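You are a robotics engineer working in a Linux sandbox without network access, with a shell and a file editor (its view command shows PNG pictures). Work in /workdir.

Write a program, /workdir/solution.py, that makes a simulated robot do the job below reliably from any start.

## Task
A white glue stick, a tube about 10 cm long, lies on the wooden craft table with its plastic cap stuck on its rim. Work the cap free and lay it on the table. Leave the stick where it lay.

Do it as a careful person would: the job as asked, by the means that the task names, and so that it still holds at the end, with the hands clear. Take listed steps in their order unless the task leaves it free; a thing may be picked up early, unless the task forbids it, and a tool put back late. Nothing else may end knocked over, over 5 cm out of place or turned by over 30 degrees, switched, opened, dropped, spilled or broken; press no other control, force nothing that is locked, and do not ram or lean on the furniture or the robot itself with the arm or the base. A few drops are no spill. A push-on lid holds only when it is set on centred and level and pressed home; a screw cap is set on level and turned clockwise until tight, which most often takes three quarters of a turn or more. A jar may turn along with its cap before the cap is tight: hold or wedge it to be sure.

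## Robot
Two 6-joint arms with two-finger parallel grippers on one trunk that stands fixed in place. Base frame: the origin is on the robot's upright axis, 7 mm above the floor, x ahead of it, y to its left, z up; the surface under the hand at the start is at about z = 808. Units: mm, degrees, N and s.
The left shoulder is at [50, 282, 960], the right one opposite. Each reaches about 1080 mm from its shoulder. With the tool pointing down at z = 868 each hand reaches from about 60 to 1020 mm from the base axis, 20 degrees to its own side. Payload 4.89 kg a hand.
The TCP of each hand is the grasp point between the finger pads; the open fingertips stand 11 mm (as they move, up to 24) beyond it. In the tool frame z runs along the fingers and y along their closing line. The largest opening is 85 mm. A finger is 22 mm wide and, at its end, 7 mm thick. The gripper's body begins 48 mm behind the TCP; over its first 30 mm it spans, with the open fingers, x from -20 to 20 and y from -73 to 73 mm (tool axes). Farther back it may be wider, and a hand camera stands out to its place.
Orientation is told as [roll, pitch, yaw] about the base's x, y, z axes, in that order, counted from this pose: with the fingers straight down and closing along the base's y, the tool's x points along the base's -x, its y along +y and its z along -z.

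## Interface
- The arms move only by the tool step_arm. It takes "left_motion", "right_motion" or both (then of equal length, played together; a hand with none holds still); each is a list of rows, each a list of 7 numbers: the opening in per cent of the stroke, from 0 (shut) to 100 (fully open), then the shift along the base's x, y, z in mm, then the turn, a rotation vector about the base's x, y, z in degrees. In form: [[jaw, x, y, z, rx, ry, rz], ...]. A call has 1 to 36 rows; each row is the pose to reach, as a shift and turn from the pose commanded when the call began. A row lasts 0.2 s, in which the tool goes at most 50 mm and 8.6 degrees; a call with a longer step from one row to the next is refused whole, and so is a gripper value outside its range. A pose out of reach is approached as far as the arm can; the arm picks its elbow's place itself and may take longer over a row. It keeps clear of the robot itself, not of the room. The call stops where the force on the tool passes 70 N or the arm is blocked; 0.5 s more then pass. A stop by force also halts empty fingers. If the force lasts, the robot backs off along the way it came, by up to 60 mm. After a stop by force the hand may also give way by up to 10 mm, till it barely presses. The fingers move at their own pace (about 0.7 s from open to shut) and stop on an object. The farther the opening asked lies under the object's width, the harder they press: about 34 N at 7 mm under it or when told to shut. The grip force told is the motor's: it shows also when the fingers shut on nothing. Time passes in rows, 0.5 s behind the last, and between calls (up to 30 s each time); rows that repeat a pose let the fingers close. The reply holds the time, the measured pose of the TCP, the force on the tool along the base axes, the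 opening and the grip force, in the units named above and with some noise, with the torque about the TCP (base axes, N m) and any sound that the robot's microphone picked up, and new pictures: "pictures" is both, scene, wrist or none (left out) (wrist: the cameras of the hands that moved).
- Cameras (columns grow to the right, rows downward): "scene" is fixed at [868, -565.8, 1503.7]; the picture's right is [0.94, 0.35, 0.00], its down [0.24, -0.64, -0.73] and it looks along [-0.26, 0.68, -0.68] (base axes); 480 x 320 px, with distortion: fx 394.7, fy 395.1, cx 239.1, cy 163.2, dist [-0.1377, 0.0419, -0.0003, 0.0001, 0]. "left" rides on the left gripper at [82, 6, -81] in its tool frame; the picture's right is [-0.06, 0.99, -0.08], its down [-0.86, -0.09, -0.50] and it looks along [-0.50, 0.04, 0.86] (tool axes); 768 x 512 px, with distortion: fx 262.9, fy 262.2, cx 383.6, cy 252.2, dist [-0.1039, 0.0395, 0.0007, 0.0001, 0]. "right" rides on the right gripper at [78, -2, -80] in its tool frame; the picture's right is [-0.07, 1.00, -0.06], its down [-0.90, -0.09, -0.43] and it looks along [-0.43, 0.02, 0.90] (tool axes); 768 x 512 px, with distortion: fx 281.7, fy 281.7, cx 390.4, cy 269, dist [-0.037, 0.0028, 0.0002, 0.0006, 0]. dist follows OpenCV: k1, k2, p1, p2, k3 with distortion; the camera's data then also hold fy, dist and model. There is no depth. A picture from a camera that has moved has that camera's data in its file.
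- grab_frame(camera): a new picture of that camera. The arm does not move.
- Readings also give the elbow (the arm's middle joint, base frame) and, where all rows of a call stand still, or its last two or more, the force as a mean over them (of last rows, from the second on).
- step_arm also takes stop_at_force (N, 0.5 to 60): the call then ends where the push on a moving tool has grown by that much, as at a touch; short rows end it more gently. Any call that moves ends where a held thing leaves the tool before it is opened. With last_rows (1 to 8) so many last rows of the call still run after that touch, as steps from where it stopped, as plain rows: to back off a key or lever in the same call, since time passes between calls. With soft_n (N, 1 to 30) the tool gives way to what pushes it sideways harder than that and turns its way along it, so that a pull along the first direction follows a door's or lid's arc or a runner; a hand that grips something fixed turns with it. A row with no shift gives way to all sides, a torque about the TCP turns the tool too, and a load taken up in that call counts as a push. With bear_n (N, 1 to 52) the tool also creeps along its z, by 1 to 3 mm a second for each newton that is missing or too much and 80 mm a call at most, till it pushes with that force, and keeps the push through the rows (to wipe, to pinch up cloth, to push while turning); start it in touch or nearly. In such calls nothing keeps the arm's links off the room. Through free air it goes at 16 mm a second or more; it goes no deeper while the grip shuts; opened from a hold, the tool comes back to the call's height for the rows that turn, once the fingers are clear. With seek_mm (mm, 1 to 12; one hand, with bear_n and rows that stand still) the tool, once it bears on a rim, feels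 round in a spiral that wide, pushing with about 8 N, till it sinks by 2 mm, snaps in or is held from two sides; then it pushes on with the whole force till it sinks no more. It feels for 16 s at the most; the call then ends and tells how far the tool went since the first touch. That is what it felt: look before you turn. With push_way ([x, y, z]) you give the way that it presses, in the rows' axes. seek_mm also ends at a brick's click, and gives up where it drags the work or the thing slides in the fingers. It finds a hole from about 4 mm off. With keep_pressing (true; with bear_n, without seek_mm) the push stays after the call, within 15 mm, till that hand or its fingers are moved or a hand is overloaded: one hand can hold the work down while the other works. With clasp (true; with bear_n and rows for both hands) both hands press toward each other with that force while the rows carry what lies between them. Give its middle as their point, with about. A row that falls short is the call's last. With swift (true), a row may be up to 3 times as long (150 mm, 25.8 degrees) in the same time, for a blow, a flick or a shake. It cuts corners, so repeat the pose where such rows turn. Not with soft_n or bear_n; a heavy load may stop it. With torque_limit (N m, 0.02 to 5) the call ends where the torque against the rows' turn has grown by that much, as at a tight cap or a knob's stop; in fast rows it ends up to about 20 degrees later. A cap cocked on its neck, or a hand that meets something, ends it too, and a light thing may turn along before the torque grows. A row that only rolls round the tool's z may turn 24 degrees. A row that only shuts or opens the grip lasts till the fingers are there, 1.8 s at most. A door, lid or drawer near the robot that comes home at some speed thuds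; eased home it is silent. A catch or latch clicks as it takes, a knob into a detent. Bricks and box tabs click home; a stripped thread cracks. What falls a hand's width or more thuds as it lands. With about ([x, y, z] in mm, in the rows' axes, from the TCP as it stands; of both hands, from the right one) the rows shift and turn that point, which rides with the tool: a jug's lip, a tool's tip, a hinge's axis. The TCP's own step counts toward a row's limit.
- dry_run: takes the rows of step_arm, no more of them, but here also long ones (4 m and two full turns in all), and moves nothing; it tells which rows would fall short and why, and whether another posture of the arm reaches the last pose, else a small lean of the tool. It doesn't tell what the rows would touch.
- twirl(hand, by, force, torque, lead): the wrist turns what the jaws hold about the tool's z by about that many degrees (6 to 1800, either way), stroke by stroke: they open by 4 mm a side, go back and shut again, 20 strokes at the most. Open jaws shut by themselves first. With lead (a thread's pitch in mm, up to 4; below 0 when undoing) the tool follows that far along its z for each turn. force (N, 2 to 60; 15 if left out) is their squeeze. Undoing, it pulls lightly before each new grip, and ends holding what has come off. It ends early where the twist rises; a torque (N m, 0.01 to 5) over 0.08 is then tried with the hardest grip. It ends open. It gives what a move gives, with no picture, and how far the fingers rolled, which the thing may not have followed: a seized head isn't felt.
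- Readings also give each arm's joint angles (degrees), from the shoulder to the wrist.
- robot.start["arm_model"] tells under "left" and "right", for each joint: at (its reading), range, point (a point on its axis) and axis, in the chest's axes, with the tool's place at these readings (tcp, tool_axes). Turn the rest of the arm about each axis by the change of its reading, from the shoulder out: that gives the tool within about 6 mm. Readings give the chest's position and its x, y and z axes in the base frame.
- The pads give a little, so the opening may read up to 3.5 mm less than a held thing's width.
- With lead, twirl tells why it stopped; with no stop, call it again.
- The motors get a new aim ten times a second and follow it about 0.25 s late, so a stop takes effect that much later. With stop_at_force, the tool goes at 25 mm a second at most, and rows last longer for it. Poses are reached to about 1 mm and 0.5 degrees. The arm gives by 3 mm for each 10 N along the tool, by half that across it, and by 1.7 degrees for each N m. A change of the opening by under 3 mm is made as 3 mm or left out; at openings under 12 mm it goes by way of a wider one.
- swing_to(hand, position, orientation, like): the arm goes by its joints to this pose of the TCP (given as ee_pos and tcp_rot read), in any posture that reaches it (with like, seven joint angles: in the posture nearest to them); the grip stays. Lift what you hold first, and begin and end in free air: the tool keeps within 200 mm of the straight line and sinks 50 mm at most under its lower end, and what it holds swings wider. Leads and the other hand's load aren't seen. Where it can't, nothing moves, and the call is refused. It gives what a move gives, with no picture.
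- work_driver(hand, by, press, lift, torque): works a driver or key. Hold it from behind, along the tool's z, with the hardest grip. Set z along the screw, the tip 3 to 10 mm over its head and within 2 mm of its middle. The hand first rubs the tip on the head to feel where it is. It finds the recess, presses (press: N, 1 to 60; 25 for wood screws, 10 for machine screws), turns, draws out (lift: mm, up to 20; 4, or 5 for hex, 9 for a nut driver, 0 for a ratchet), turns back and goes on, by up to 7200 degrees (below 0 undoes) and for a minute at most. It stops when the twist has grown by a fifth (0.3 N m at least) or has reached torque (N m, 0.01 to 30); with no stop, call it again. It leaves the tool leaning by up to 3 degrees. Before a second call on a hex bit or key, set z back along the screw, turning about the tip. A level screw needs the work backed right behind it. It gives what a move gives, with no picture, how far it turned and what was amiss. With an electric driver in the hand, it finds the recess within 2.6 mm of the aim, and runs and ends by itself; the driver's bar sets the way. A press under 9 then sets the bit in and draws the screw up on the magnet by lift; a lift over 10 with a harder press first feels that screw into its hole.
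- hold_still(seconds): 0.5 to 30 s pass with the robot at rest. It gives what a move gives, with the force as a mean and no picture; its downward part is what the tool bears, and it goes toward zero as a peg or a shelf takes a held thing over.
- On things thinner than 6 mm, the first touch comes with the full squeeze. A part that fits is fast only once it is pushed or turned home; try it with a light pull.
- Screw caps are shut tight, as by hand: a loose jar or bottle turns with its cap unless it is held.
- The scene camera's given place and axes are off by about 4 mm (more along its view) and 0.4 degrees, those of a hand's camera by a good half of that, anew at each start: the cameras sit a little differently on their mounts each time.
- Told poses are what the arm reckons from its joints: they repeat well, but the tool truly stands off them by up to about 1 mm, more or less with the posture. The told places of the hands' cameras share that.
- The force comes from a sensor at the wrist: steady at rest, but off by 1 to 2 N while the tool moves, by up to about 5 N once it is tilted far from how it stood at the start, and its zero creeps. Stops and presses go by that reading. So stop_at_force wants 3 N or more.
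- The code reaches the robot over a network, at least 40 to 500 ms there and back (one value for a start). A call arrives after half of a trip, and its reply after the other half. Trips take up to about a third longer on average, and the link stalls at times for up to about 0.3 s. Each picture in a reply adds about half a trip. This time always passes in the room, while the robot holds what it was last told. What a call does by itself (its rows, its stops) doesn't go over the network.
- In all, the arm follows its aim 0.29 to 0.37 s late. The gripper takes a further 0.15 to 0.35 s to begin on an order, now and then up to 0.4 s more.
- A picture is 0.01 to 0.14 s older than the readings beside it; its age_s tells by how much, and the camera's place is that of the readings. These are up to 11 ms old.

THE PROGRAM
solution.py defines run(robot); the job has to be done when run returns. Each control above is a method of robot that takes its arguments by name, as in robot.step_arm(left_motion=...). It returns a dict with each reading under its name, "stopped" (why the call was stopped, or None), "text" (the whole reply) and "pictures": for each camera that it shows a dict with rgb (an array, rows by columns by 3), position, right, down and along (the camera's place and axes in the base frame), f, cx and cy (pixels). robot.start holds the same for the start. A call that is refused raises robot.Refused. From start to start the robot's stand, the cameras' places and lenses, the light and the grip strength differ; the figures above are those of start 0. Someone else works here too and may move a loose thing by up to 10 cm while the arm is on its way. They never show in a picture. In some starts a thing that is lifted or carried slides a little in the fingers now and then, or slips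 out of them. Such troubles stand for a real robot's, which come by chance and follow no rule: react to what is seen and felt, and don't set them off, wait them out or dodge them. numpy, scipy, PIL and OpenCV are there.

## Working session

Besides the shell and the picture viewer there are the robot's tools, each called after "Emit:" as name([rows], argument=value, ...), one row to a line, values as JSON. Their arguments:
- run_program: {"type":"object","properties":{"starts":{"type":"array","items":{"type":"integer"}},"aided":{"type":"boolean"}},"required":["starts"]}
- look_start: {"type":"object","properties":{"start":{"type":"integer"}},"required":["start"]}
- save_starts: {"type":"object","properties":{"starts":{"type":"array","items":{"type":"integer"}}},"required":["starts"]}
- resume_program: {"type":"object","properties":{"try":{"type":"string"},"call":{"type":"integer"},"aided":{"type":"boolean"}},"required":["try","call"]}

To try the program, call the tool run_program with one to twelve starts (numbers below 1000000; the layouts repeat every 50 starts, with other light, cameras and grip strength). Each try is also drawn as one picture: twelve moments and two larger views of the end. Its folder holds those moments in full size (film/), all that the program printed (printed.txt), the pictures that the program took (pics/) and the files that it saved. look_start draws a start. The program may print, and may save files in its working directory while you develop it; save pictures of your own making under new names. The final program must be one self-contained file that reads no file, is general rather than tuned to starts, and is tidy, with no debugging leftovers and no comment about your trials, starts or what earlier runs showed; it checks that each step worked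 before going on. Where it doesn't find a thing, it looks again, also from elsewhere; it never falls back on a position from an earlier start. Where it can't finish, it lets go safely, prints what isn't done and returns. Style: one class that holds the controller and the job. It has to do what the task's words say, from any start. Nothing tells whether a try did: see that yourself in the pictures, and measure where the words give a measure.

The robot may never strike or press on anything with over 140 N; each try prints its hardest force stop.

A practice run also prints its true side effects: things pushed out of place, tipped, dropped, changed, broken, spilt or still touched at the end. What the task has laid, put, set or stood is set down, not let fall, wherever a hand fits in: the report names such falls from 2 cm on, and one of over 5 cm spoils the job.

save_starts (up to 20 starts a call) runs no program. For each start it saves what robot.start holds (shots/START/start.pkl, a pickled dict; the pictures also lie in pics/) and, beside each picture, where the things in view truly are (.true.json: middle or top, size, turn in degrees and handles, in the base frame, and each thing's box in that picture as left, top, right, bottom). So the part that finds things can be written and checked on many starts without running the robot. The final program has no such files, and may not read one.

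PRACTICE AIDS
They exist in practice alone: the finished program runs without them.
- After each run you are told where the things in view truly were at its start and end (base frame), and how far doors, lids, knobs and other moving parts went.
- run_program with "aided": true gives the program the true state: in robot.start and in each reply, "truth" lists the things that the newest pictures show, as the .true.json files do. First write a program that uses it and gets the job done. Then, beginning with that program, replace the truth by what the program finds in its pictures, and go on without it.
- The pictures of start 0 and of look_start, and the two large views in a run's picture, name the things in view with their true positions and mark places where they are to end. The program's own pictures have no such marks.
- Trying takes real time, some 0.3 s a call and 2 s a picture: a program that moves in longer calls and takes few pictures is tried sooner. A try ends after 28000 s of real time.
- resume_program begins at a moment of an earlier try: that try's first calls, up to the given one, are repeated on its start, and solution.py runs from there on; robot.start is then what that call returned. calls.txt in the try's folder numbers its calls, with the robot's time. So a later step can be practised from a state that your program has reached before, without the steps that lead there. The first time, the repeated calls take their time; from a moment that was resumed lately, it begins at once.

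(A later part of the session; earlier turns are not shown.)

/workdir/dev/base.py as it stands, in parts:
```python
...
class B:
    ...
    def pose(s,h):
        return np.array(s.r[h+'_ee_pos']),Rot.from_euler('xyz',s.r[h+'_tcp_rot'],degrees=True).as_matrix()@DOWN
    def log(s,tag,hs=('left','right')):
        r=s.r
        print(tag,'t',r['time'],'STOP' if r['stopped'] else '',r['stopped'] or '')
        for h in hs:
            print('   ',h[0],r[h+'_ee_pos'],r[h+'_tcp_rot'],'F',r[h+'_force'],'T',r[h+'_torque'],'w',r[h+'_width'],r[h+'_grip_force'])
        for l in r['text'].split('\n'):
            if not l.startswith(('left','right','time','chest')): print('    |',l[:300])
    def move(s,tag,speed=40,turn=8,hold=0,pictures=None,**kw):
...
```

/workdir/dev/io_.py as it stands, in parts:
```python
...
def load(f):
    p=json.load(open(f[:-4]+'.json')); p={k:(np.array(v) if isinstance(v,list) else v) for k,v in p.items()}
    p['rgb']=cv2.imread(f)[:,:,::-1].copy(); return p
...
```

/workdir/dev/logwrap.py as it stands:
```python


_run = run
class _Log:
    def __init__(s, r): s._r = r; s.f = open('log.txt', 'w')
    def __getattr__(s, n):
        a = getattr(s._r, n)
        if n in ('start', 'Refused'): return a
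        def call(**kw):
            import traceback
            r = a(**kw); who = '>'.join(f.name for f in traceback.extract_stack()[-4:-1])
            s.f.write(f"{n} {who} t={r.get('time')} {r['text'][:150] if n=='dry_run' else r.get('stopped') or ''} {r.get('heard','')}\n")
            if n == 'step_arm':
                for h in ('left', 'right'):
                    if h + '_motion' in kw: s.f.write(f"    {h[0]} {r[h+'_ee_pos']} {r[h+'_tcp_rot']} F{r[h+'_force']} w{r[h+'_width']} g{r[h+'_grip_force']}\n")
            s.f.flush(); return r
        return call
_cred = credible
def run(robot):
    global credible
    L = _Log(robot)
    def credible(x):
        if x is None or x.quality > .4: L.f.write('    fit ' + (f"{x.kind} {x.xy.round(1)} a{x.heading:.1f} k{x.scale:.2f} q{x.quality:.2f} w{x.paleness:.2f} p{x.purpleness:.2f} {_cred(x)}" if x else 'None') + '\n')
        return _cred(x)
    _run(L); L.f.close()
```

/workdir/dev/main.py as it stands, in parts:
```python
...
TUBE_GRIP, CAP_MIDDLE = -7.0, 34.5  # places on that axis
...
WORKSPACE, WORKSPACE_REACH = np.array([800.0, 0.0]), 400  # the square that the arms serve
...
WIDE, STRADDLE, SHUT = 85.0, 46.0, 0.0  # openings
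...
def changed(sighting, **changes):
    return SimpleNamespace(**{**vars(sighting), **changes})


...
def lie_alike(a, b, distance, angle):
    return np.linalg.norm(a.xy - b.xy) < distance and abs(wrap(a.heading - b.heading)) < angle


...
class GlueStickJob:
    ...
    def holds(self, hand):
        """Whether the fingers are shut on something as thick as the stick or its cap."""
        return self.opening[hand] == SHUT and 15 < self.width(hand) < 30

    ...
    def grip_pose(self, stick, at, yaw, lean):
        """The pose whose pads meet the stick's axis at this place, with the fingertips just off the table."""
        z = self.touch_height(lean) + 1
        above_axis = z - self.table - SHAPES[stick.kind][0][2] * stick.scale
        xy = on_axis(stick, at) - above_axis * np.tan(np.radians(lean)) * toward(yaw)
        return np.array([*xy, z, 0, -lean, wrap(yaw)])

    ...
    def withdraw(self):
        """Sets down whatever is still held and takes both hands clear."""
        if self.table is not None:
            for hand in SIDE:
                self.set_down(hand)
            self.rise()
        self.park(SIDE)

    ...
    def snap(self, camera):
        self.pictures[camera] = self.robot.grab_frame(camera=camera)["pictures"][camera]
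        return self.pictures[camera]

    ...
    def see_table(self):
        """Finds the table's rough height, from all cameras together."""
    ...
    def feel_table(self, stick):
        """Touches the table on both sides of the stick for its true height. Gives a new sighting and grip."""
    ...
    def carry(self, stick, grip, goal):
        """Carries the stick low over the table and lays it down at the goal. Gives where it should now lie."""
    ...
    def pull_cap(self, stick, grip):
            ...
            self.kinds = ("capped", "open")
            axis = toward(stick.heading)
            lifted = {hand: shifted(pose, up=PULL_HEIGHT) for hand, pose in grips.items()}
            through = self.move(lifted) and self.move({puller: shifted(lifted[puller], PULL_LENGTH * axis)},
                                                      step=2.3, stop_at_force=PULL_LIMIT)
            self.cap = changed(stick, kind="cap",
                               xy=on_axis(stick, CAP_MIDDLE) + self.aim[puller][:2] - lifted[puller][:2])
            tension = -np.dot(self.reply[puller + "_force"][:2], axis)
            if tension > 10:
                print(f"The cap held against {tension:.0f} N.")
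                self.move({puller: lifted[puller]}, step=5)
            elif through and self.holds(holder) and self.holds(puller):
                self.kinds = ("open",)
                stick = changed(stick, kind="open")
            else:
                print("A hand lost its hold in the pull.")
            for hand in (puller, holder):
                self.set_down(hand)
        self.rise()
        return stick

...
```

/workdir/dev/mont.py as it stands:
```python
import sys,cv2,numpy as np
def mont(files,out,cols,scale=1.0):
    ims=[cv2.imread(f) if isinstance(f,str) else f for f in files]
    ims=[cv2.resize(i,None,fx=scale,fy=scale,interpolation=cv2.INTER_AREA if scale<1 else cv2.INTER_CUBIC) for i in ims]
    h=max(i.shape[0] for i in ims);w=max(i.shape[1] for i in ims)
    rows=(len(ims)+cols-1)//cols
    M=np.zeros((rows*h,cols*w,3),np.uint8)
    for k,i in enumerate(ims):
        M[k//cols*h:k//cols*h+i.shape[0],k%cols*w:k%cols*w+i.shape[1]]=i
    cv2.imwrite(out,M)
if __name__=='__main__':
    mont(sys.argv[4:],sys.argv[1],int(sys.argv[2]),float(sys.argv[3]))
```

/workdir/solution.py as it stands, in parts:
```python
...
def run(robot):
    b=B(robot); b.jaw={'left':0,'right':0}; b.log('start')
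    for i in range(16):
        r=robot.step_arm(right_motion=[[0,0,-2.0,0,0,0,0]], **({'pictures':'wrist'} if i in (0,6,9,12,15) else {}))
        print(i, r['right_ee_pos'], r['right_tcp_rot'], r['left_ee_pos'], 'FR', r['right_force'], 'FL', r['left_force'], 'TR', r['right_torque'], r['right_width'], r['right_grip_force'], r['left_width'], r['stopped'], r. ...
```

View /tmp/m.png

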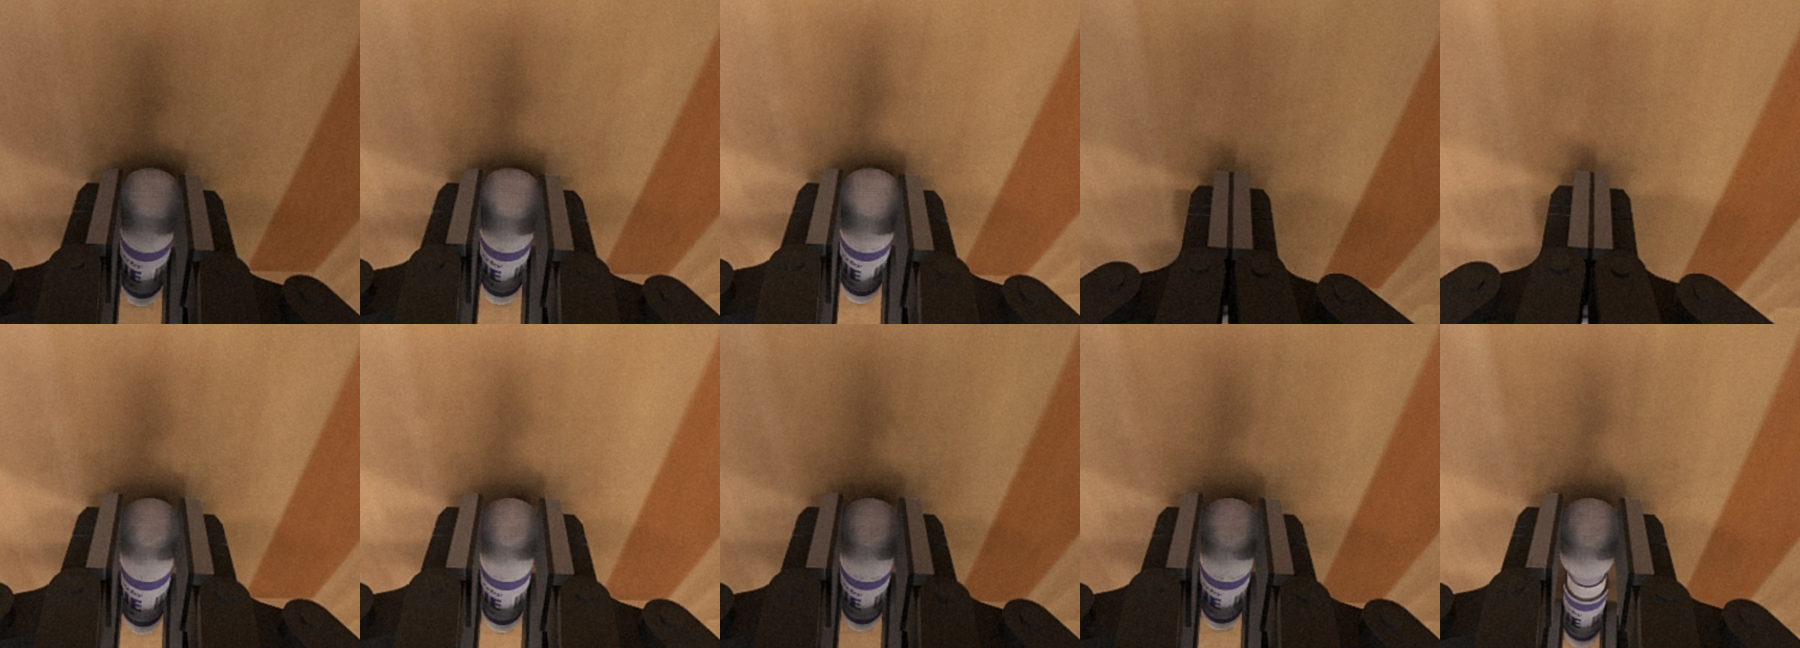

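```bash
cd /workdir && cat > dev/e6.py <<'EOF'

def pull(b,tag,first=16,step=1.0,n=30):
    robot=b.robot; out=[]
    b.r=r=robot.step_arm(right_motion=[[0,0,-first*(i+1)/8,0,0,0,0] for i in range(8)])
    for i in range(n):
        out.append(r['right_force'][1])
        if r['stopped'] or r.get('heard') or r['right_force'][1]<5: break
        b.r=r=robot.step_arm(right_motion=[[0,0,-step,0,0,0,0]])
    print(tag,out,r['right_width'],r['left_width'],r['stopped'],r.get('heard'))
    return r.get('heard')
def run(robot):
    b=B(robot); b.jaw={'left':0,'right':0}; b.log=lambda *a:None
    p,R=b.pose('right')
    for d in (0,0,0,2,-2):
        if pull(b,f'grip'): break
        b.move('open',right=(None,None,46))
        b.move('back',right=(p+[0,d,0],R,46),speed=10)
        b.move('shut',right=(None,None,0)); print('regrip',d,b.r['right_width'],b.r['right_grip_force'],b.r['right_force'])
EOF
cat dev/base.py dev/e6.py > solution.py
```

```text
(no output)
```

Emit:
resume_program(try="012_start228", call=32)

```text
start 228: the program ran to its end; ended at 84 s after 24 calls; force stops 0; side effects: glue stick was pushed out of place; glue stick is still touched; glue stick/cap is still touched; picture: runs/015_start228/film.png
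truly, at the start (base frame, mm): glue stick middle [872.0, 62.0, 854.0], turned -87.0 degrees
truly, at the end (base frame, mm): glue stick middle [838.0, 61.0, 857.0], turned -179.0 degrees; glue stick cap middle [838.0, -4.0, 857.0], turned 179.0 degrees; egg-shaped blending sponge middle [1120.0, -8.0, 864.0]; small square card middle [1134.0, 10.0, 845.0], turned -112.0 degrees; blue thread bobbin middle [1139.0, -106.0, 846.0], turned -125.0 degrees; brown craft sheet middle [1157.0, 96.0, 845.0], turned -87.0 degrees; pink thread bobbin middle [1164.0, -110.0, 847.0], turned -72.0 degrees; grey thread bobbin middle [1184.0, -97.0, 846.0], turned -119.0 degrees; white twine middle [1163.0, -186.0, 846.0]; foam-taped card layer middle [1075.0, -299.0, 845.0], turned -90.0 degrees; clear piercing ruler middle [1077.0, -309.0, 848.0], turned -161.0 degrees; clear table mat middle [1223.0, 83.0, 844.0], turned -87.0 degrees; large square card middle [1238.0, 198.0, 845.0], turned -89.0 degrees; grey sewing machine cut-out middle [1264.0, -158.0, 846.0], turned -34.0 degrees
grip [20.2, 21.2, 22.8, 23.4, 25.0, 26.4, 26.8, 1.3] 0.0 19.9 stopped in row 1 (right hand): the held thing left the tool; the commanded pose is now the measured one None
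regrip 0 19.9 35.5 [-0.8, 0.4, -0.8]
grip [18.7, 19.8, 21.4, 22.2, 23.6, 25.7, 26.5, 27.0, 29.2, 30.4, 31.6, 33.3, 0.7] 19.9 19.9 None pop
```

```bash
cd /workdir && cat >> dev/e6.py <<'EOF'
def run(robot):
    b=B(robot); b.jaw={'left':0,'right':0}; b.log=lambda *a:None
    p,R=b.pose('right')
    for d in (16,16):
        b.move('open',right=(None,None,46))
        b.move('back',right=(p+[0,d,0],R,46),speed=4,stop_at_force=8)
        b.move('shut',right=(None,None,0)); print('regrip',d,b.r['right_ee_pos'],b.r['right_width'],b.r['right_grip_force'],b.r['right_force'])
        if pull(b,f'grip',step=2.5,n=13): break
EOF
cat dev/base.py dev/e6.py > solution.py
```

```text
(no output)
```

Emit:
resume_program(try="012_start228", call=49)

```text
start 228: the program ran to its end; ended at 124 s after 31 calls; force stops 0; side effects: glue stick was pushed out of place; glue stick is still touched; picture: runs/016_start228/film.png
truly, at the start (base frame, mm): glue stick middle [872.0, 62.0, 854.0], turned -87.0 degrees
truly, at the end (base frame, mm): glue stick middle [832.0, -6.0, 856.0], turned -180.0 degrees; glue stick cap middle [832.0, -42.0, 856.0], turned -180.0 degrees; egg-shaped blending sponge middle [1120.0, -8.0, 864.0]; small square card middle [1134.0, 10.0, 845.0], turned -112.0 degrees; blue thread bobbin middle [1139.0, -106.0, 846.0], turned -125.0 degrees; brown craft sheet middle [1157.0, 96.0, 845.0], turned -87.0 degrees; pink thread bobbin middle [1164.0, -110.0, 847.0], turned -72.0 degrees; grey thread bobbin middle [1184.0, -97.0, 846.0], turned -119.0 degrees; white twine middle [1163.0, -186.0, 846.0]; foam-taped card layer middle [1075.0, -299.0, 845.0], turned -90.0 degrees; clear table mat middle [1223.0, 83.0, 844.0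], turned -87.0 degrees; clear piercing ruler middle [1077.0, -309.0, 848.0], turned -161.0 degrees; large square card middle [1238.0, 198.0, 845.0], turned -89.0 degrees
regrip 16 [836.9, 27.4, 874.7] 19.9 35.8 [1.2, 0.9, -0.6]
grip [20.5, 24.3, 27.0, 29.6, 32.4, 35.4, 38.4, 41.5, 45.1, 47.3, 0.1] 19.9 19.9 None None
regrip 16 [836.7, 27.2, 875.1] 19.9 35.9 [0.1, 0.7, 0.3]
grip [20.2, 23.3, 26.6, 29.6, 32.6, 34.3, 38.5, 41.1, 45.0, 46.8, 50.1, 52.9, 56.4] 19.9 19.9 None None
```

```bash
cd /workdir && cat > dev/faults.py <<'EOF'


_logged = run
def run(robot):
    global find, PULL_LIMIT, _run
    key = round(robot.start['left_ee_pos'][0] * 10)
    mode = MODES.get(key)
    print('mode', mode)
    J = GlueStickJob
    if mode == 'wrong':
        f0 = find; n = [0]
        def find(*a, **k):
            n[0] += 1; s = f0(*a, **k)
            return changed(s, xy=s.xy + (70, -70 * np.sign(s.xy[1]))) if n[0] == 1 else s
    if mode == 'blind':
        f0 = find
        def find(p, *a, **k):
            return None if p['rgb'].shape[1] == 480 else f0(p, *a, **k)
    if mode == 'tight':
        p0 = J.pull_cap
        def pc(s, *a):
            global PULL_LIMIT
            PULL_LIMIT = 12 if s.pulls < 2 else 60
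            return p0(s, *a)
        J.pull_cap = pc
    if mode == 'never':
        PULL_LIMIT = 12
    if mode in ('drop', 'drop2'):
        m0 = J.move; done = [0]
        def mv(s, goals, opening=None, step=40, **o):
            if o.get('stop_at_force') == 60 and not done[0]:
                done[0] = 1; (h, g), = goals.items(); d = (g - s.aim[h]) / 80
                for i in range(25):
                    if not m0(s, {h: s.aim[h] + 2 * d}) or s.reply.get('heard'): break
                print('popped after', 2 * i + 2, s.reply.get('heard'))
                if mode == 'drop2': m0(s, {h: s.aim[h] + (9 - 2 * i - 2) * d}, step=2, stop_at_force=4)
                m0(s, {h: s.aim[h]}, STRADDLE); return False
            return m0(s, goals, opening, step, **o)
        J.move = mv
    if isinstance(mode, tuple):
        j = J(robot); j.see_table()
        stick, grip = j.feel_table(find(j.pictures['scene'], j.table, j.kinds, WORKSPACE, WORKSPACE_REACH))
        dx, dy, da, lean = mode
        goal = changed(stick, xy=stick.xy + (dx, dy), heading=stick.heading + da)
        for _ in range(3):
            grip = j.grip_pose(stick, TUBE_GRIP, grip[5], lean)
            stick = j.carry(stick, grip, goal)
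            stick = find(j.snap(j.holder), j.table, j.kinds, stick.xy, 140)
            if lie_alike(stick, goal, 15, 10): break
        j.withdraw(); print('put at', stick.xy.round(), round(stick.heading))
        st = dict(j.reply); st['pictures'] = {c: j.snap(c) for c in ('scene', 'left', 'right')}
        class P:
            start = st
            def __getattr__(s, n): return getattr(robot, n)
        return _logged(P())
    _logged(robot)
EOF
cat > dev/mkfaults.py <<'EOF'
import pickle,sys
M=eval(sys.argv[1]); out={}
for s,m in M.items():
    out[round(pickle.load(open(f'shots/{s}/start.pkl','rb'))['left_ee_pos'][0]*10)]=m
assert len(out)==len(M)
open('solution.py','w').write(open('dev/main.py').read()+open('dev/logwrap.py').read()+open('dev/faults.py').read()+f'\nMODES={out}\n')
print(list(M))
EOF
python3 dev/mkfaults.py "{21:'wrong',22:'blind',30:'blind',28:'tight',12:'never',23:'drop',25:'drop2',26:'drop',24:(95,20,0,35),11:(70,-70,25,35),27:(-90,30,-40,20),29:(0,100,150,20)}"
```

```text
[21, 22, 30, 28, 12, 23, 25, 26, 24, 11, 27, 29]
```

Emit:
run_program(starts=[21,22,30,28,12,23,25,26,24,11,27,29])

```text
start 21: the program ran to its end; ended at 116 s after 64 calls; force stops 0; side effects: none; picture: runs/017_start21/film.png
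truly, at the start (base frame, mm): glue stick middle [753.0, 96.0, 947.0], turned -86.0 degrees; glue stick cap middle [793.0, 99.0, 947.0], turned -86.0 degrees
truly, at the end (base frame, mm): glue stick middle [753.0, 95.0, 947.0], turned -86.0 degrees
truly, parts that move: tweezers arm turns from 3 (shut) to 0 (open) degrees: 2.6 at the start, 2.6 to 2.6 on the way, 2.6 at the end
mode wrong
The stick is not as expected; looking again.
Done: the cap lies on the table and the stick is where it lay.

start 22: the program ran to its end; ended at 119 s after 69 calls; force stops 0; side effects: none; picture: runs/017_start22/film.png
truly, at the start (base frame, mm): glue stick middle [755.0, -21.0, 953.0], turned -97.0 degrees
truly, at the end (base frame, mm): glue stick middle [756.0, -20.0, 953.0], turned -96.0 degrees
mode blind
Done: the cap lies on the table and the stick is where it lay.

start 30: the program ran to its end; ended at 118 s after 66 calls; force stops 0; side effects: none; picture: runs/017_start30/film.png
truly, at the start (base frame, mm): glue stick middle [885.0, 43.0, 834.0], turned -85.0 degrees
truly, at the end (base frame, mm): glue stick middle [885.0, 42.0, 834.0], turned -86.0 degrees
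mode blind
Done: the cap lies on the table and the stick is where it lay.

start 28: the program ran to its end; ended at 170 s after 97 calls; force stops 0; side effects: none; picture: runs/017_start28/film.png
truly, at the start (base frame, mm): glue stick middle [872.0, 62.0, 854.0], turned -87.0 degrees
truly, at the end (base frame, mm): glue stick middle [872.0, 63.0, 854.0], turned -87.0 degrees
mode tight
A hand lost its hold in the pull.
A hand lost its hold in the pull.
Done: the cap lies on the table and the stick is where it lay.

start 12: the program ran to its end; ended at 257 s after 131 calls; force stops 0; side effects: none; picture: runs/017_start12/film.png
truly, at the start (base frame, mm): glue stick middle [759.0, -67.0, 951.0], turned -95.0 degrees; glue stick cap middle [800.0, -71.0, 951.0], turned -95.0 degrees
truly, at the end (base frame, mm): glue stick middle [759.0, -66.0, 951.0], turned -95.0 degrees; glue stick cap middle [800.0, -70.0, 951.0], turned -95.0 degrees
mode never
A hand lost its hold in the pull.
A hand lost its hold in the pull.
A hand lost its hold in the pull.
A hand lost its hold in the pull.
A hand lost its hold in the pull.
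Not done: the cap would not come off; the stick is back in its place.

start 23: the program ran to its end; ended at 145 s after 80 calls; force stops 0; side effects: none; picture: runs/017_start23/film.png
truly, at the start (base frame, mm): glue stick middle [805.0, -6.0, 937.0], turned -93.0 degrees
truly, at the end (base frame, mm): glue stick middle [805.0, -6.0, 937.0], turned -93.0 degrees
mode drop
popped after 8 pop
A hand lost its hold in the pull.
Done: the cap lies on the table and the stick is where it lay.

start 25: the program ran to its end; ended at 137 s after 80 calls; force stops 0; side effects: none; picture: runs/017_start25/film.png
truly, at the start (base frame, mm): glue stick middle [798.0, 26.0, 924.0], turned -89.0 degrees
truly, at the end (base frame, mm): glue stick middle [798.0, 25.0, 924.0], turned -90.0 degrees; glue stick cap middle [793.0, -101.0, 923.0], turned 180.0 degrees
mode drop2
popped after 6 pop
A hand lost its hold in the pull.
Done: the cap lies on the table and the stick is where it lay.

start 26: the program ran to its end; ended at 151 s after 83 calls; force stops 0; side effects: none; picture: runs/017_start26/film.png
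truly, at the start (base frame, mm): glue stick middle [822.0, 2.0, 840.0], turned -90.0 degrees
truly, at the end (base frame, mm): glue stick middle [822.0, 2.0, 840.0], turned -90.0 degrees; glue stick cap middle [798.0, 124.0, 839.0], turned 0.0 degrees; black fine-liner pen middle [896.0, 392.0, 835.0], turned -56.0 degrees
mode drop
popped after 14 pop
A hand lost its hold in the pull.
Done: the cap lies on the table and the stick is where it lay.

start 24: the program ran to its end; ended at 168 s after 99 calls; force stops 0; side effects: glue stick was pushed out of place; picture: runs/017_start24/film.png
truly, at the start (base frame, mm): glue stick middle [911.0, 49.0, 820.0], turned -85.0 degrees; oblong card blank middle [953.0, 537.0, 810.0], turned -72.0 degrees; oblong card blank middle [911.0, 606.0, 810.0], turned -49.0 degrees; black fine-liner pen middle [982.0, 538.0, 815.0], turned -40.0 degrees; glue stick cap middle [946.0, 53.0, 820.0], turned -84.0 degrees
truly, at the end (base frame, mm): glue stick middle [1007.0, 68.0, 820.0], turned -83.0 degrees; glue stick cap middle [762.0, -129.0, 820.0], turned -179.0 degrees; oblong card blank middle [953.0, 537.0, 810.0], turned -72.0 degrees; oblong card blank middle [911.0, 606.0, 810.0], turned -49.0 degrees; black fine-liner pen middle [982.0, 538.0, 815.0], turned -40.0 degrees
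truly, parts that move: tweezers arm turns from 3 (shut) to 0 (open) degrees: 2.6 at the start, 2.6 to 2.6 on the way, 2.6 at the end
mode (95, 20, 0, 35)
put at [1006.   68.] 7
Done: the cap lies on the table and the stick is where it lay.

start 11: the program ran to its end; ended at 173 s after 92 calls; force stops 0; side effects: glue stick was pushed out of place; picture: runs/017_start11/film.png
truly, at the start (base frame, mm): glue stick middle [895.0, -115.0, 832.0], turned -95.0 degrees
truly, at the end (base frame, mm): glue stick middle [967.0, -184.0, 832.0], turned -70.0 degrees; glue stick cap middle [839.0, 116.0, 832.0], turned 0.0 degrees
mode (70, -70, 25, 35)
put at [ 966. -184.] 20
Done: the cap lies on the table and the stick is where it lay.

start 27: the program ran to its end; ended at 174 s after 82 calls; force stops 0; side effects: glue stick was pushed out of place; picture: runs/017_start27/film.png
truly, at the start (base frame, mm): glue stick middle [809.0, -23.0, 956.0], turned -95.0 degrees; glue stick cap middle [849.0, -27.0, 956.0], turned -95.0 degrees
truly, at the end (base frame, mm): glue stick middle [720.0, 8.0, 956.0], turned -135.0 degrees; glue stick cap middle [720.0, -113.0, 956.0], turned 180.0 degrees
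mode (-90, 30, -40, 20)
put at [719.   5.] -45
Done: the cap lies on the table and the stick is where it lay.

start 29: the program ran to its end; ended at 149 s after 88 calls; force stops 0; side effects: glue stick was pushed out of place; picture: runs/017_start29/film.png
truly, at the start (base frame, mm): glue stick middle [806.0, -68.0, 919.0], turned -94.0 degrees
truly, at the end (base frame, mm): glue stick middle [804.0, -14.0, 919.0], turned -27.0 degrees
mode (0, 100, 150, 20)
The stick slipped out of the fingers.
The fingers did not get round the stick.
The fingers did not get round the stick.
put at [802. -16.] 63
Done: the cap lies on the table and the stick is where it lay.
```

```bash
cd /workdir && grep -A3 "work>pull_cap>move" runs/017_start28/log.txt | cut -c1-230 | head -24; for s in 23 25 26; do echo == $s; grep -E "fit|pop|pull_cap>move" runs/017_start$s/log.txt | cut -c1-150 | tail -22; done; files=""; for s in 21 22 30 28 12 23 25 26 24 11 27 29; do files="$files $(ls runs/017_start$s/film/11_*.png)"; done; python3 dev/mont.py /tmp/ends.png 4 0.7 $files
```

```text
== 23
    fit capped [796.1   2.4] a-3.6 k1.14 q0.97 w0.27 p0.31 True
    fit capped [467.9 -92. ] a152.5 k1.60 q0.70 w0.18 p-2.31 False
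    fit capped [523.7  46.4] a87.0 k1.60 q0.94 w0.17 p-0.02 False
    fit capped [796.8  -6. ] a-3.4 k1.07 q0.96 w0.24 p0.32 True
    fit capped [802.5  -6.9] a-3.4 k1.12 q0.96 w0.24 p0.32 True
    fit capped [798.6  -7.5] a-90.0 k1.12 q0.96 w0.25 p0.37 True
    fit capped [797.5  -7.4] a-90.3 k1.13 q0.96 w0.26 p0.29 True
step_arm pull_cap>mv>move t=60.7  pop
    fit capped [796.8  -7.6] a-89.8 k1.13 q0.94 w0.24 p0.35 True
    fit open [796.7 -53.1] a-90.3 k1.16 q0.53 w0.22 p-0.11 False
    fit capped [795.9  -8.7] a-90.0 k1.16 q0.96 w0.27 p0.28 True
    fit open [795.   -7.4] a-89.6 k1.12 q0.95 w0.24 p0.38 True
    fit open [ 797.1 -119.6] a91.2 k1.13 q0.43 w-0.02 p0.04 False
    fit open [802.7  -7.2] a-3.3 k1.12 q0.96 w0.25 p0.32 True
    fit open [ 798.2 -130.3] a-87.3 k1.06 q0.85 w0.01 p-0.00 False
    fit cap [ 798.7 -130.2] a-88.0 k1.15 q0.95 w0.26 pinf True
    fit cap [835.3  -5.5] a-179.0 k1.11 q0.65 w0.29 pinf True
    fit cap [775.1  -3.4] a0.6 k1.21 q0.73 w0.31 pinf True
    fit open [792.8   3.4] a-3.7 k1.16 q0.97 w0.30 p0.27 True
    fit open [ 785.4 -126.4] a-91.3 k0.90 q0.85 w0.01 p-0.04 False
== 25
    fit capped [797.9  19.5] a1.4 k1.11 q0.96 w0.35 p0.25 True
    fit capped [532.9  86.6] a-89.0 k1.10 q0.88 w0.19 p-0.01 False
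    fit None
    fit capped [536.2 -87.9] a90.5 k1.05 q0.92 w0.18 p-0.00 False
    fit capped [796.4  24.6] a0.9 k1.12 q0.95 w0.40 p0.32 True
    fit capped [795.5  24.4] a0.9 k1.11 q0.95 w0.40 p0.32 True
    fit capped [794.  24.] a-90.3 k1.11 q0.94 w0.40 p0.39 True
    fit capped [794.  -27.3] a90.3 k1.20 q0.55 w0.39 p-0.25 False
    fit capped [796.3  26.6] a-90.3 k1.12 q0.97 w0.36 p0.28 True
step_arm pull_cap>mv>move t=56.2  pop
    fit capped [793.7  23.6] a-90.6 k1.12 q0.94 w0.40 p0.36 True
    fit open [793.1 -16.9] a-90.7 k1.16 q0.54 w0.33 p-0.21 False
    fit capped [796.1  24.5] a-90.7 k1.15 q0.95 w0.36 p0.26 True
    fit open [793.4  24.1] a-90.4 k1.11 q0.94 w0.40 p0.39 True
    fit open [792.1 -86.7] a88.8 k1.12 q0.47 w-0.03 p0.08 False
    fit open [795.4  23.5] a0.4 k1.11 q0.95 w0.40 p0.32 True
    fit open [791.  -94.9] a91.3 k1.05 q0.85 w0.02 p-0.02 False
    fit cap [796.4 -98.4] a-89.9 k1.12 q0.96 w0.36 pinf True
    fit cap [771.5  26.1] a3.9 k1.19 q0.73 w0.39 pinf True
    fit cap [829.6  27.3] a6.7 k1.16 q0.65 w0.35 pinf True
    fit open [799.2  18.3] a0.7 k1.12 q0.95 w0.38 p0.24 True
    fit open [ 793.7 -106.6] a-107.5 k0.93 q0.83 w0.00 p-0.07 False
== 26
    fit capped [825.5   1.6] a0.1 k0.98 q0.97 w0.34 p0.29 True
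    fit capped [983.7 144.1] a39.3 k1.25 q0.73 w0.17 p-0.01 False
    fit capped [823.8   1.5] a-0.1 k0.96 q0.96 w0.34 p0.30 True
    fit capped [993.2 147.8] a38.3 k1.38 q0.67 w0.18 p-0.03 False
    fit capped [799.2   2.1] a90.3 k0.97 q0.96 w0.36 p0.32 True
    fit capped [934.1 176.7] a57.5 k1.43 q0.74 w0.17 p0.00 False
    fit capped [ 7.996e+02 -6.000e-01] a90.2 k0.99 q0.96 w0.27 p0.28 True
step_arm pull_cap>mv>move t=65.2  pop
    fit capped [798.8   3.5] a90.3 k1.00 q0.93 w0.36 p0.17 True
    fit open [932.6 178.5] a-121.2 k1.60 q0.75 w0.17 p0.02 False
    fit capped [799.1   3.5] a90.4 k1.05 q0.93 w0.28 p0.14 True
    fit open [798.5   2.3] a90.4 k0.97 q0.96 w0.36 p0.32 True
    fit open [797.2 112.1] a91.2 k0.94 q0.81 w-0.04 p0.10 False
    fit open [931.  179.6] a-121.2 k1.60 q0.73 w0.17 p0.01 False
    fit open [823.2   2.4] a0.2 k0.97 q0.96 w0.35 p0.29 True
    fit open [998.9 151.3] a37.4 k1.52 q0.70 w0.18 p-0.03 False
    fit open [808.3 145.9] a72.6 k0.96 q0.74 w0.29 p-0.16 False
    fit cap [797.  123.3] a89.5 k1.01 q0.96 w0.29 pinf True
    fit cap [794.2   3.4] a-2.2 k1.06 q0.68 w0.30 pinf True
    fit cap [829.7   4.9] a-7.0 k1.14 q0.61 w0.33 pinf True
    fit open [821.7   2. ] a0.4 k1.01 q0.96 w0.29 p0.23 True
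    fit None
```

View /tmp/ends.png

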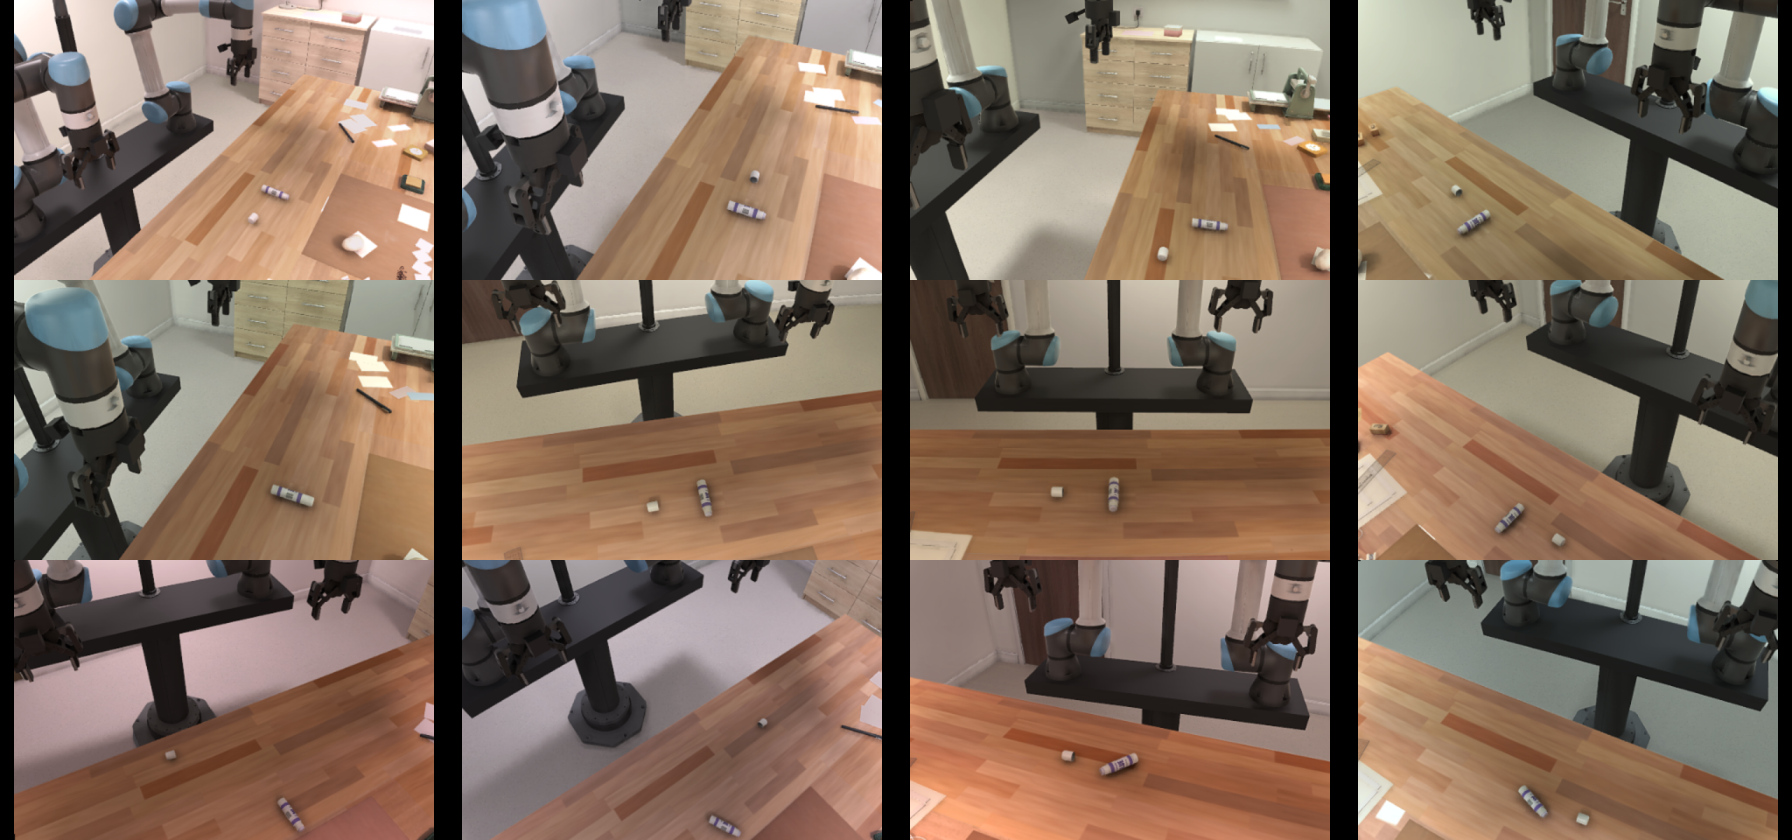

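```bash
cd /workdir && python3 - <<'EOF'
s=open('dev/main.py').read()
old='''            if tension > 10:
                print(f"The cap held against {tension:.0f} N.")
                self.move({puller: lifted[puller]}, step=5)
            elif through and self.holds(holder) and self.holds(puller):
                self.kinds = ("open",)
                stick = changed(stick, kind="open")
            else:
                print("A hand lost its hold in the pull.")
'''
new='''            if not (self.holds(holder) and self.holds(puller)):
                print("A hand lost its hold in the pull.")
            elif tension > 10:
                print(f"The cap held against {tension:.0f} N.")
                self.move({puller: lifted[puller]}, step=5)
            elif through:
                self.kinds = ("open",)
                stick = changed(stick, kind="open")
            else:
                print("The pull was stopped.")
'''
assert old in s
open('dev/main.py','w').write(s.replace(old,new))
f=open('dev/faults.py').read()
f=f.replace('''    if isinstance(mode, tuple):''','''    if isinstance(mode, int):
        m0 = J.move; done = [0]
        def mv(s, goals, opening=None, step=40, **o):
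            if o.get('stop_at_force') == 60 and not done[0]:
                done[0] = 1; (h, g), = goals.items(); d = (g - s.aim[h]) / 80
                m0(s, {h: s.aim[h] + mode * d}, step=2.3); print('heard', s.reply.get('heard'), s.reply[h + '_force'])
                m0(s, {h: s.aim[h]}, STRADDLE); return False
            return m0(s, goals, opening, step, **o)
        J.move = mv
    if isinstance(mode, tuple):''')
open('dev/faults.py','w').write(f)
EOF
python3 dev/mkfaults.py "{23:19,25:23,26:17,21:26,22:30,30:34,27:22,29:20}"
```

```text
[23, 25, 26, 21, 22, 30, 27, 29]
```

Emit:
run_program(starts=[23,25,26,21,22,30,27,29])

```text
start 23: the program ran to its end; ended at 144 s after 77 calls; force stops 0; side effects: none; picture: runs/018_start23/film.png
truly, at the start (base frame, mm): glue stick middle [805.0, -6.0, 937.0], turned -93.0 degrees
truly, at the end (base frame, mm): glue stick middle [805.0, -7.0, 937.0], turned -93.0 degrees
mode 19
heard pop [0.5, 1.7, -1.4]
A hand lost its hold in the pull.
Done: the cap lies on the table and the stick is where it lay.

start 25: the program ran to its end; ended at 135 s after 77 calls; force stops 0; side effects: none; picture: runs/018_start25/film.png
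truly, at the start (base frame, mm): glue stick middle [798.0, 26.0, 924.0], turned -89.0 degrees
truly, at the end (base frame, mm): glue stick middle [798.0, 25.0, 924.0], turned -89.0 degrees; glue stick cap middle [796.0, -121.0, 923.0], turned 178.0 degrees
mode 23
heard pop [0.2, 1.3, -1.4]
A hand lost its hold in the pull.
Done: the cap lies on the table and the stick is where it lay.

start 26: the program ran to its end; ended at 147 s after 77 calls; force stops 0; side effects: none; picture: runs/018_start26/film.png
truly, at the start (base frame, mm): glue stick middle [822.0, 2.0, 840.0], turned -90.0 degrees
truly, at the end (base frame, mm): glue stick middle [821.0, 2.0, 840.0], turned -90.0 degrees; glue stick cap middle [798.0, 131.0, 840.0], turned 4.0 degrees; black fine-liner pen middle [896.0, 392.0, 835.0], turned -56.0 degrees
mode 17
heard pop [1.2, -0.5, -1.3]
A hand lost its hold in the pull.
Done: the cap lies on the table and the stick is where it lay.

start 21: the program ran to its end; ended at 152 s after 87 calls; force stops 0; side effects: none; picture: runs/018_start21/film.png
truly, at the start (base frame, mm): glue stick middle [753.0, 96.0, 947.0], turned -86.0 degrees; glue stick cap middle [793.0, 99.0, 947.0], turned -86.0 degrees
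truly, at the end (base frame, mm): glue stick middle [753.0, 95.0, 947.0], turned -86.0 degrees; glue stick cap middle [752.0, -63.0, 947.0], turned -180.0 degrees
truly, parts that move: tweezers arm turns from 3 (shut) to 0 (open) degrees: 2.6 at the start, 2.6 to 2.6 on the way, 2.6 at the end
mode 26
heard pop [0.9, -0.1, 0.1]
A hand lost its hold in the pull.
The stick slipped out of the fingers.
Done: the cap lies on the table and the stick is where it lay.

start 22: the program ran to its end; ended at 152 s after 90 calls; force stops 0; side effects: none; picture: runs/018_start22/film.png
truly, at the start (base frame, mm): glue stick middle [755.0, -21.0, 953.0], turned -97.0 degrees
truly, at the end (base frame, mm): glue stick middle [755.0, -20.0, 953.0], turned -97.0 degrees; glue stick cap middle [756.0, 129.0, 953.0], turned -1.0 degrees
mode 30
heard pop [-0.4, 0.4, 0.7]
A hand lost its hold in the pull.
The stick slipped out of the fingers.
The stick is not as expected; looking again.
Done: the cap lies on the table and the stick is where it lay.

start 30: the program ran to its end; ended at 107 s after 61 calls; force stops 0; side effects: none; picture: runs/018_start30/film.png
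truly, at the start (base frame, mm): glue stick middle [885.0, 43.0, 834.0], turned -85.0 degrees
truly, at the end (base frame, mm): glue stick middle [885.0, 43.0, 834.0], turned -85.0 degrees
mode 34
heard pop [0.2, 0.6, -0.3]
A hand lost its hold in the pull.
The stick is not as expected; looking again.
Done: the cap lies on the table and the stick is where it lay.

start 27: the program ran to its end; ended at 165 s after 77 calls; force stops 0; side effects: none; picture: runs/018_start27/film.png
truly, at the start (base frame, mm): glue stick middle [809.0, -23.0, 956.0], turned -95.0 degrees; glue stick cap middle [849.0, -27.0, 956.0], turned -95.0 degrees
truly, at the end (base frame, mm): glue stick middle [808.0, -24.0, 956.0], turned -95.0 degrees; glue stick cap middle [804.0, 117.0, 956.0], turned 1.0 degrees
mode 22
heard pop [0.0, -0.5, -0.9]
A hand lost its hold in the pull.
Done: the cap lies on the table and the stick is where it lay.

start 29: the program ran to its end; ended at 149 s after 91 calls; force stops 0; side effects: none; picture: runs/018_start29/film.png
truly, at the start (base frame, mm): glue stick middle [806.0, -68.0, 919.0], turned -94.0 degrees
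truly, at the end (base frame, mm): glue stick middle [806.0, -69.0, 919.0], turned -95.0 degrees
mode 20
The stick slipped out of the fingers.
The stick is not as expected; looking again.
heard pop [-0.8, -1.2, -0.2]
A hand lost its hold in the pull.
Done: the cap lies on the table and the stick is where it lay.
```

```bash
cd /workdir && for s in 23 25 26 21 22 30 27 29; do echo == $s; awk '/pop/{f=1} f' runs/018_start$s/log.txt | grep -E "fit|grab" | grep -v still_there | cut -c1-110 | head -8; done; python3 - <<'EOF'
import cv2,glob,sys,re
sys.path.insert(0,'dev')
from mont import mont
ims=[]
for s in (23,25,26,21,22,30,27,29):
    L=open(f'runs/018_start{s}/log.txt').read()
    n=L[:L.index('pop')].count('grab_frame')
    fs=sorted(glob.glob(f'runs/018_start{s}/pics/*.png'))[3:]
    ims.append(cv2.imread(fs[n])[60:330,270:500])
mont(ims,'/tmp/m.png',4,1.6)
EOF
```

```text
== 23
grab_frame inspect>look_from>snap t=None  
    fit capped [797.5  -7.5] a-89.8 k1.13 q0.89 w0.23 p0.35 True
    fit open [797.6 -53.9] a-90.2 k1.19 q0.54 w0.23 p-0.08 False
grab_frame work>pull_cap>snap t=None  
    fit capped [796.3 -13.4] a-90.1 k1.22 q0.85 w0.27 p0.08 False
grab_frame inspect>look_from>snap t=None  
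    fit open [796.8  -7.3] a-89.9 k1.12 q0.95 w0.24 p0.37 True
    fit open [ 795.7 -132.7] a91.7 k1.13 q0.65 w0.01 p0.04 False
== 25
grab_frame inspect>look_from>snap t=None  
    fit capped [794.   22.9] a-88.8 k1.12 q0.87 w0.37 p0.35 True
    fit open [794.7 -20.9] a-89.0 k1.14 q0.56 w0.35 p0.05 False
grab_frame work>pull_cap>snap t=None  
    fit capped [795.9  16.3] a-88.9 k1.20 q0.81 w0.36 p-0.03 False
grab_frame inspect>look_from>snap t=None  
    fit open [793.1  23.5] a-88.9 k1.11 q0.95 w0.39 p0.39 True
    fit open [ 795.1 -102.6] a87.7 k1.08 q0.78 w0.01 p0.12 False
== 26
grab_frame inspect>look_from>snap t=None  
    fit capped [799.1   1.5] a91.4 k0.98 q0.88 w0.33 p0.27 True
    fit open [934.1 176.9] a-121.2 k1.60 q0.73 w0.17 p0.01 False
grab_frame work>pull_cap>snap t=None  
    fit capped [798.5   8.7] a93.6 k1.10 q0.85 w0.28 p-0.02 False
grab_frame inspect>look_from>snap t=None  
    fit open [798.4   1. ] a91.4 k0.97 q0.96 w0.36 p0.32 True
    fit open [797.5 119.1] a94.2 k0.94 q0.91 w-0.03 p0.10 False
== 21
grab_frame inspect>look_from>snap t=None  
    fit capped [751.6  81.4] a-90.4 k1.12 q0.87 w0.24 p0.29 True
    fit open [750.9  35.9] a-91.1 k1.13 q0.56 w0.23 p0.06 False
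grab_frame work>pull_cap>snap t=None  
    fit capped [754.2  77.3] a-90.9 k1.20 q0.75 w0.31 p0.20 True
grab_frame inspect>look_from>snap t=None  
    fit open [752.2  81.4] a-90.7 k1.12 q0.94 w0.26 p0.30 True
    fit open [749.2 -48.2] a92.0 k1.06 q0.83 w-0.01 p0.12 False
== 22
grab_frame inspect>look_from>snap t=None  
    fit capped [755.3 -20.1] a89.9 k1.17 q0.89 w0.29 p0.34 True
    fit capped [755.5  11. ] a-90.4 k1.24 q0.84 w0.43 p-0.08 False
grab_frame work>pull_cap>snap t=None  
    fit capped [755.4 -20.9] a89.8 k1.17 q0.72 w0.21 p0.28 True
grab_frame inspect>look_from>snap t=None  
    fit open [755.2 -19.8] a89.8 k1.18 q0.95 w0.32 p0.34 True
    fit open [754.9 117.3] a-91.9 k1.15 q0.89 w-0.00 p0.15 False
== 30
grab_frame inspect>look_from>snap t=None  
    fit open [799.5  41.9] a-89.5 k1.00 q0.83 w0.36 p0.25 True
    fit open [799.8   1.9] a-89.6 k1.07 q0.60 w0.37 p0.05 False
grab_frame inspect>look_from>snap t=None  
    fit open [799.3  41.9] a-89.5 k1.00 q0.82 w0.35 p0.24 True
    fit open [799.5   2.3] a-90.0 k1.07 q0.66 w0.37 p0.04 False
grab_frame inspect>look_from>snap t=None  
    fit open [882.2  40.9] a4.7 k1.00 q0.96 w0.32 p0.24 True
== 27
grab_frame inspect>look_from>snap t=None  
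    fit capped [802.4 -23.3] a90.2 k1.15 q0.87 w0.29 p0.36 True
    fit open [802.2  21.2] a89.8 k1.17 q0.56 w0.27 p0.03 False
grab_frame work>pull_cap>snap t=None  
    fit capped [804.3 -18.7] a90.4 k1.19 q0.80 w0.28 p0.13 True
grab_frame inspect>look_from>snap t=None  
    fit open [803.7 -23.6] a89.9 k1.14 q0.94 w0.31 p0.38 True
    fit open [804.8 103.2] a-90.5 k1.09 q0.72 w-0.01 p0.12 False
== 29
grab_frame inspect>look_from>snap t=None  
    fit capped [798.1 -68. ] a90.3 k1.05 q0.86 w0.23 p0.38 True
    fit capped [947.8 112.4] a-127.8 k1.28 q0.89 w0.14 p-0.01 False
grab_frame work>pull_cap>snap t=None  
    fit capped [796.1 -59.5] a91.9 k1.11 q0.73 w0.25 p0.36 True
grab_frame inspect>look_from>snap t=None  
    fit open [796.9 -68.3] a90.4 k1.05 q0.95 w0.26 p0.39 True
    fit open [795.1  48.7] a-92.5 k1.02 q0.78 w-0.03 p0.08 False
```

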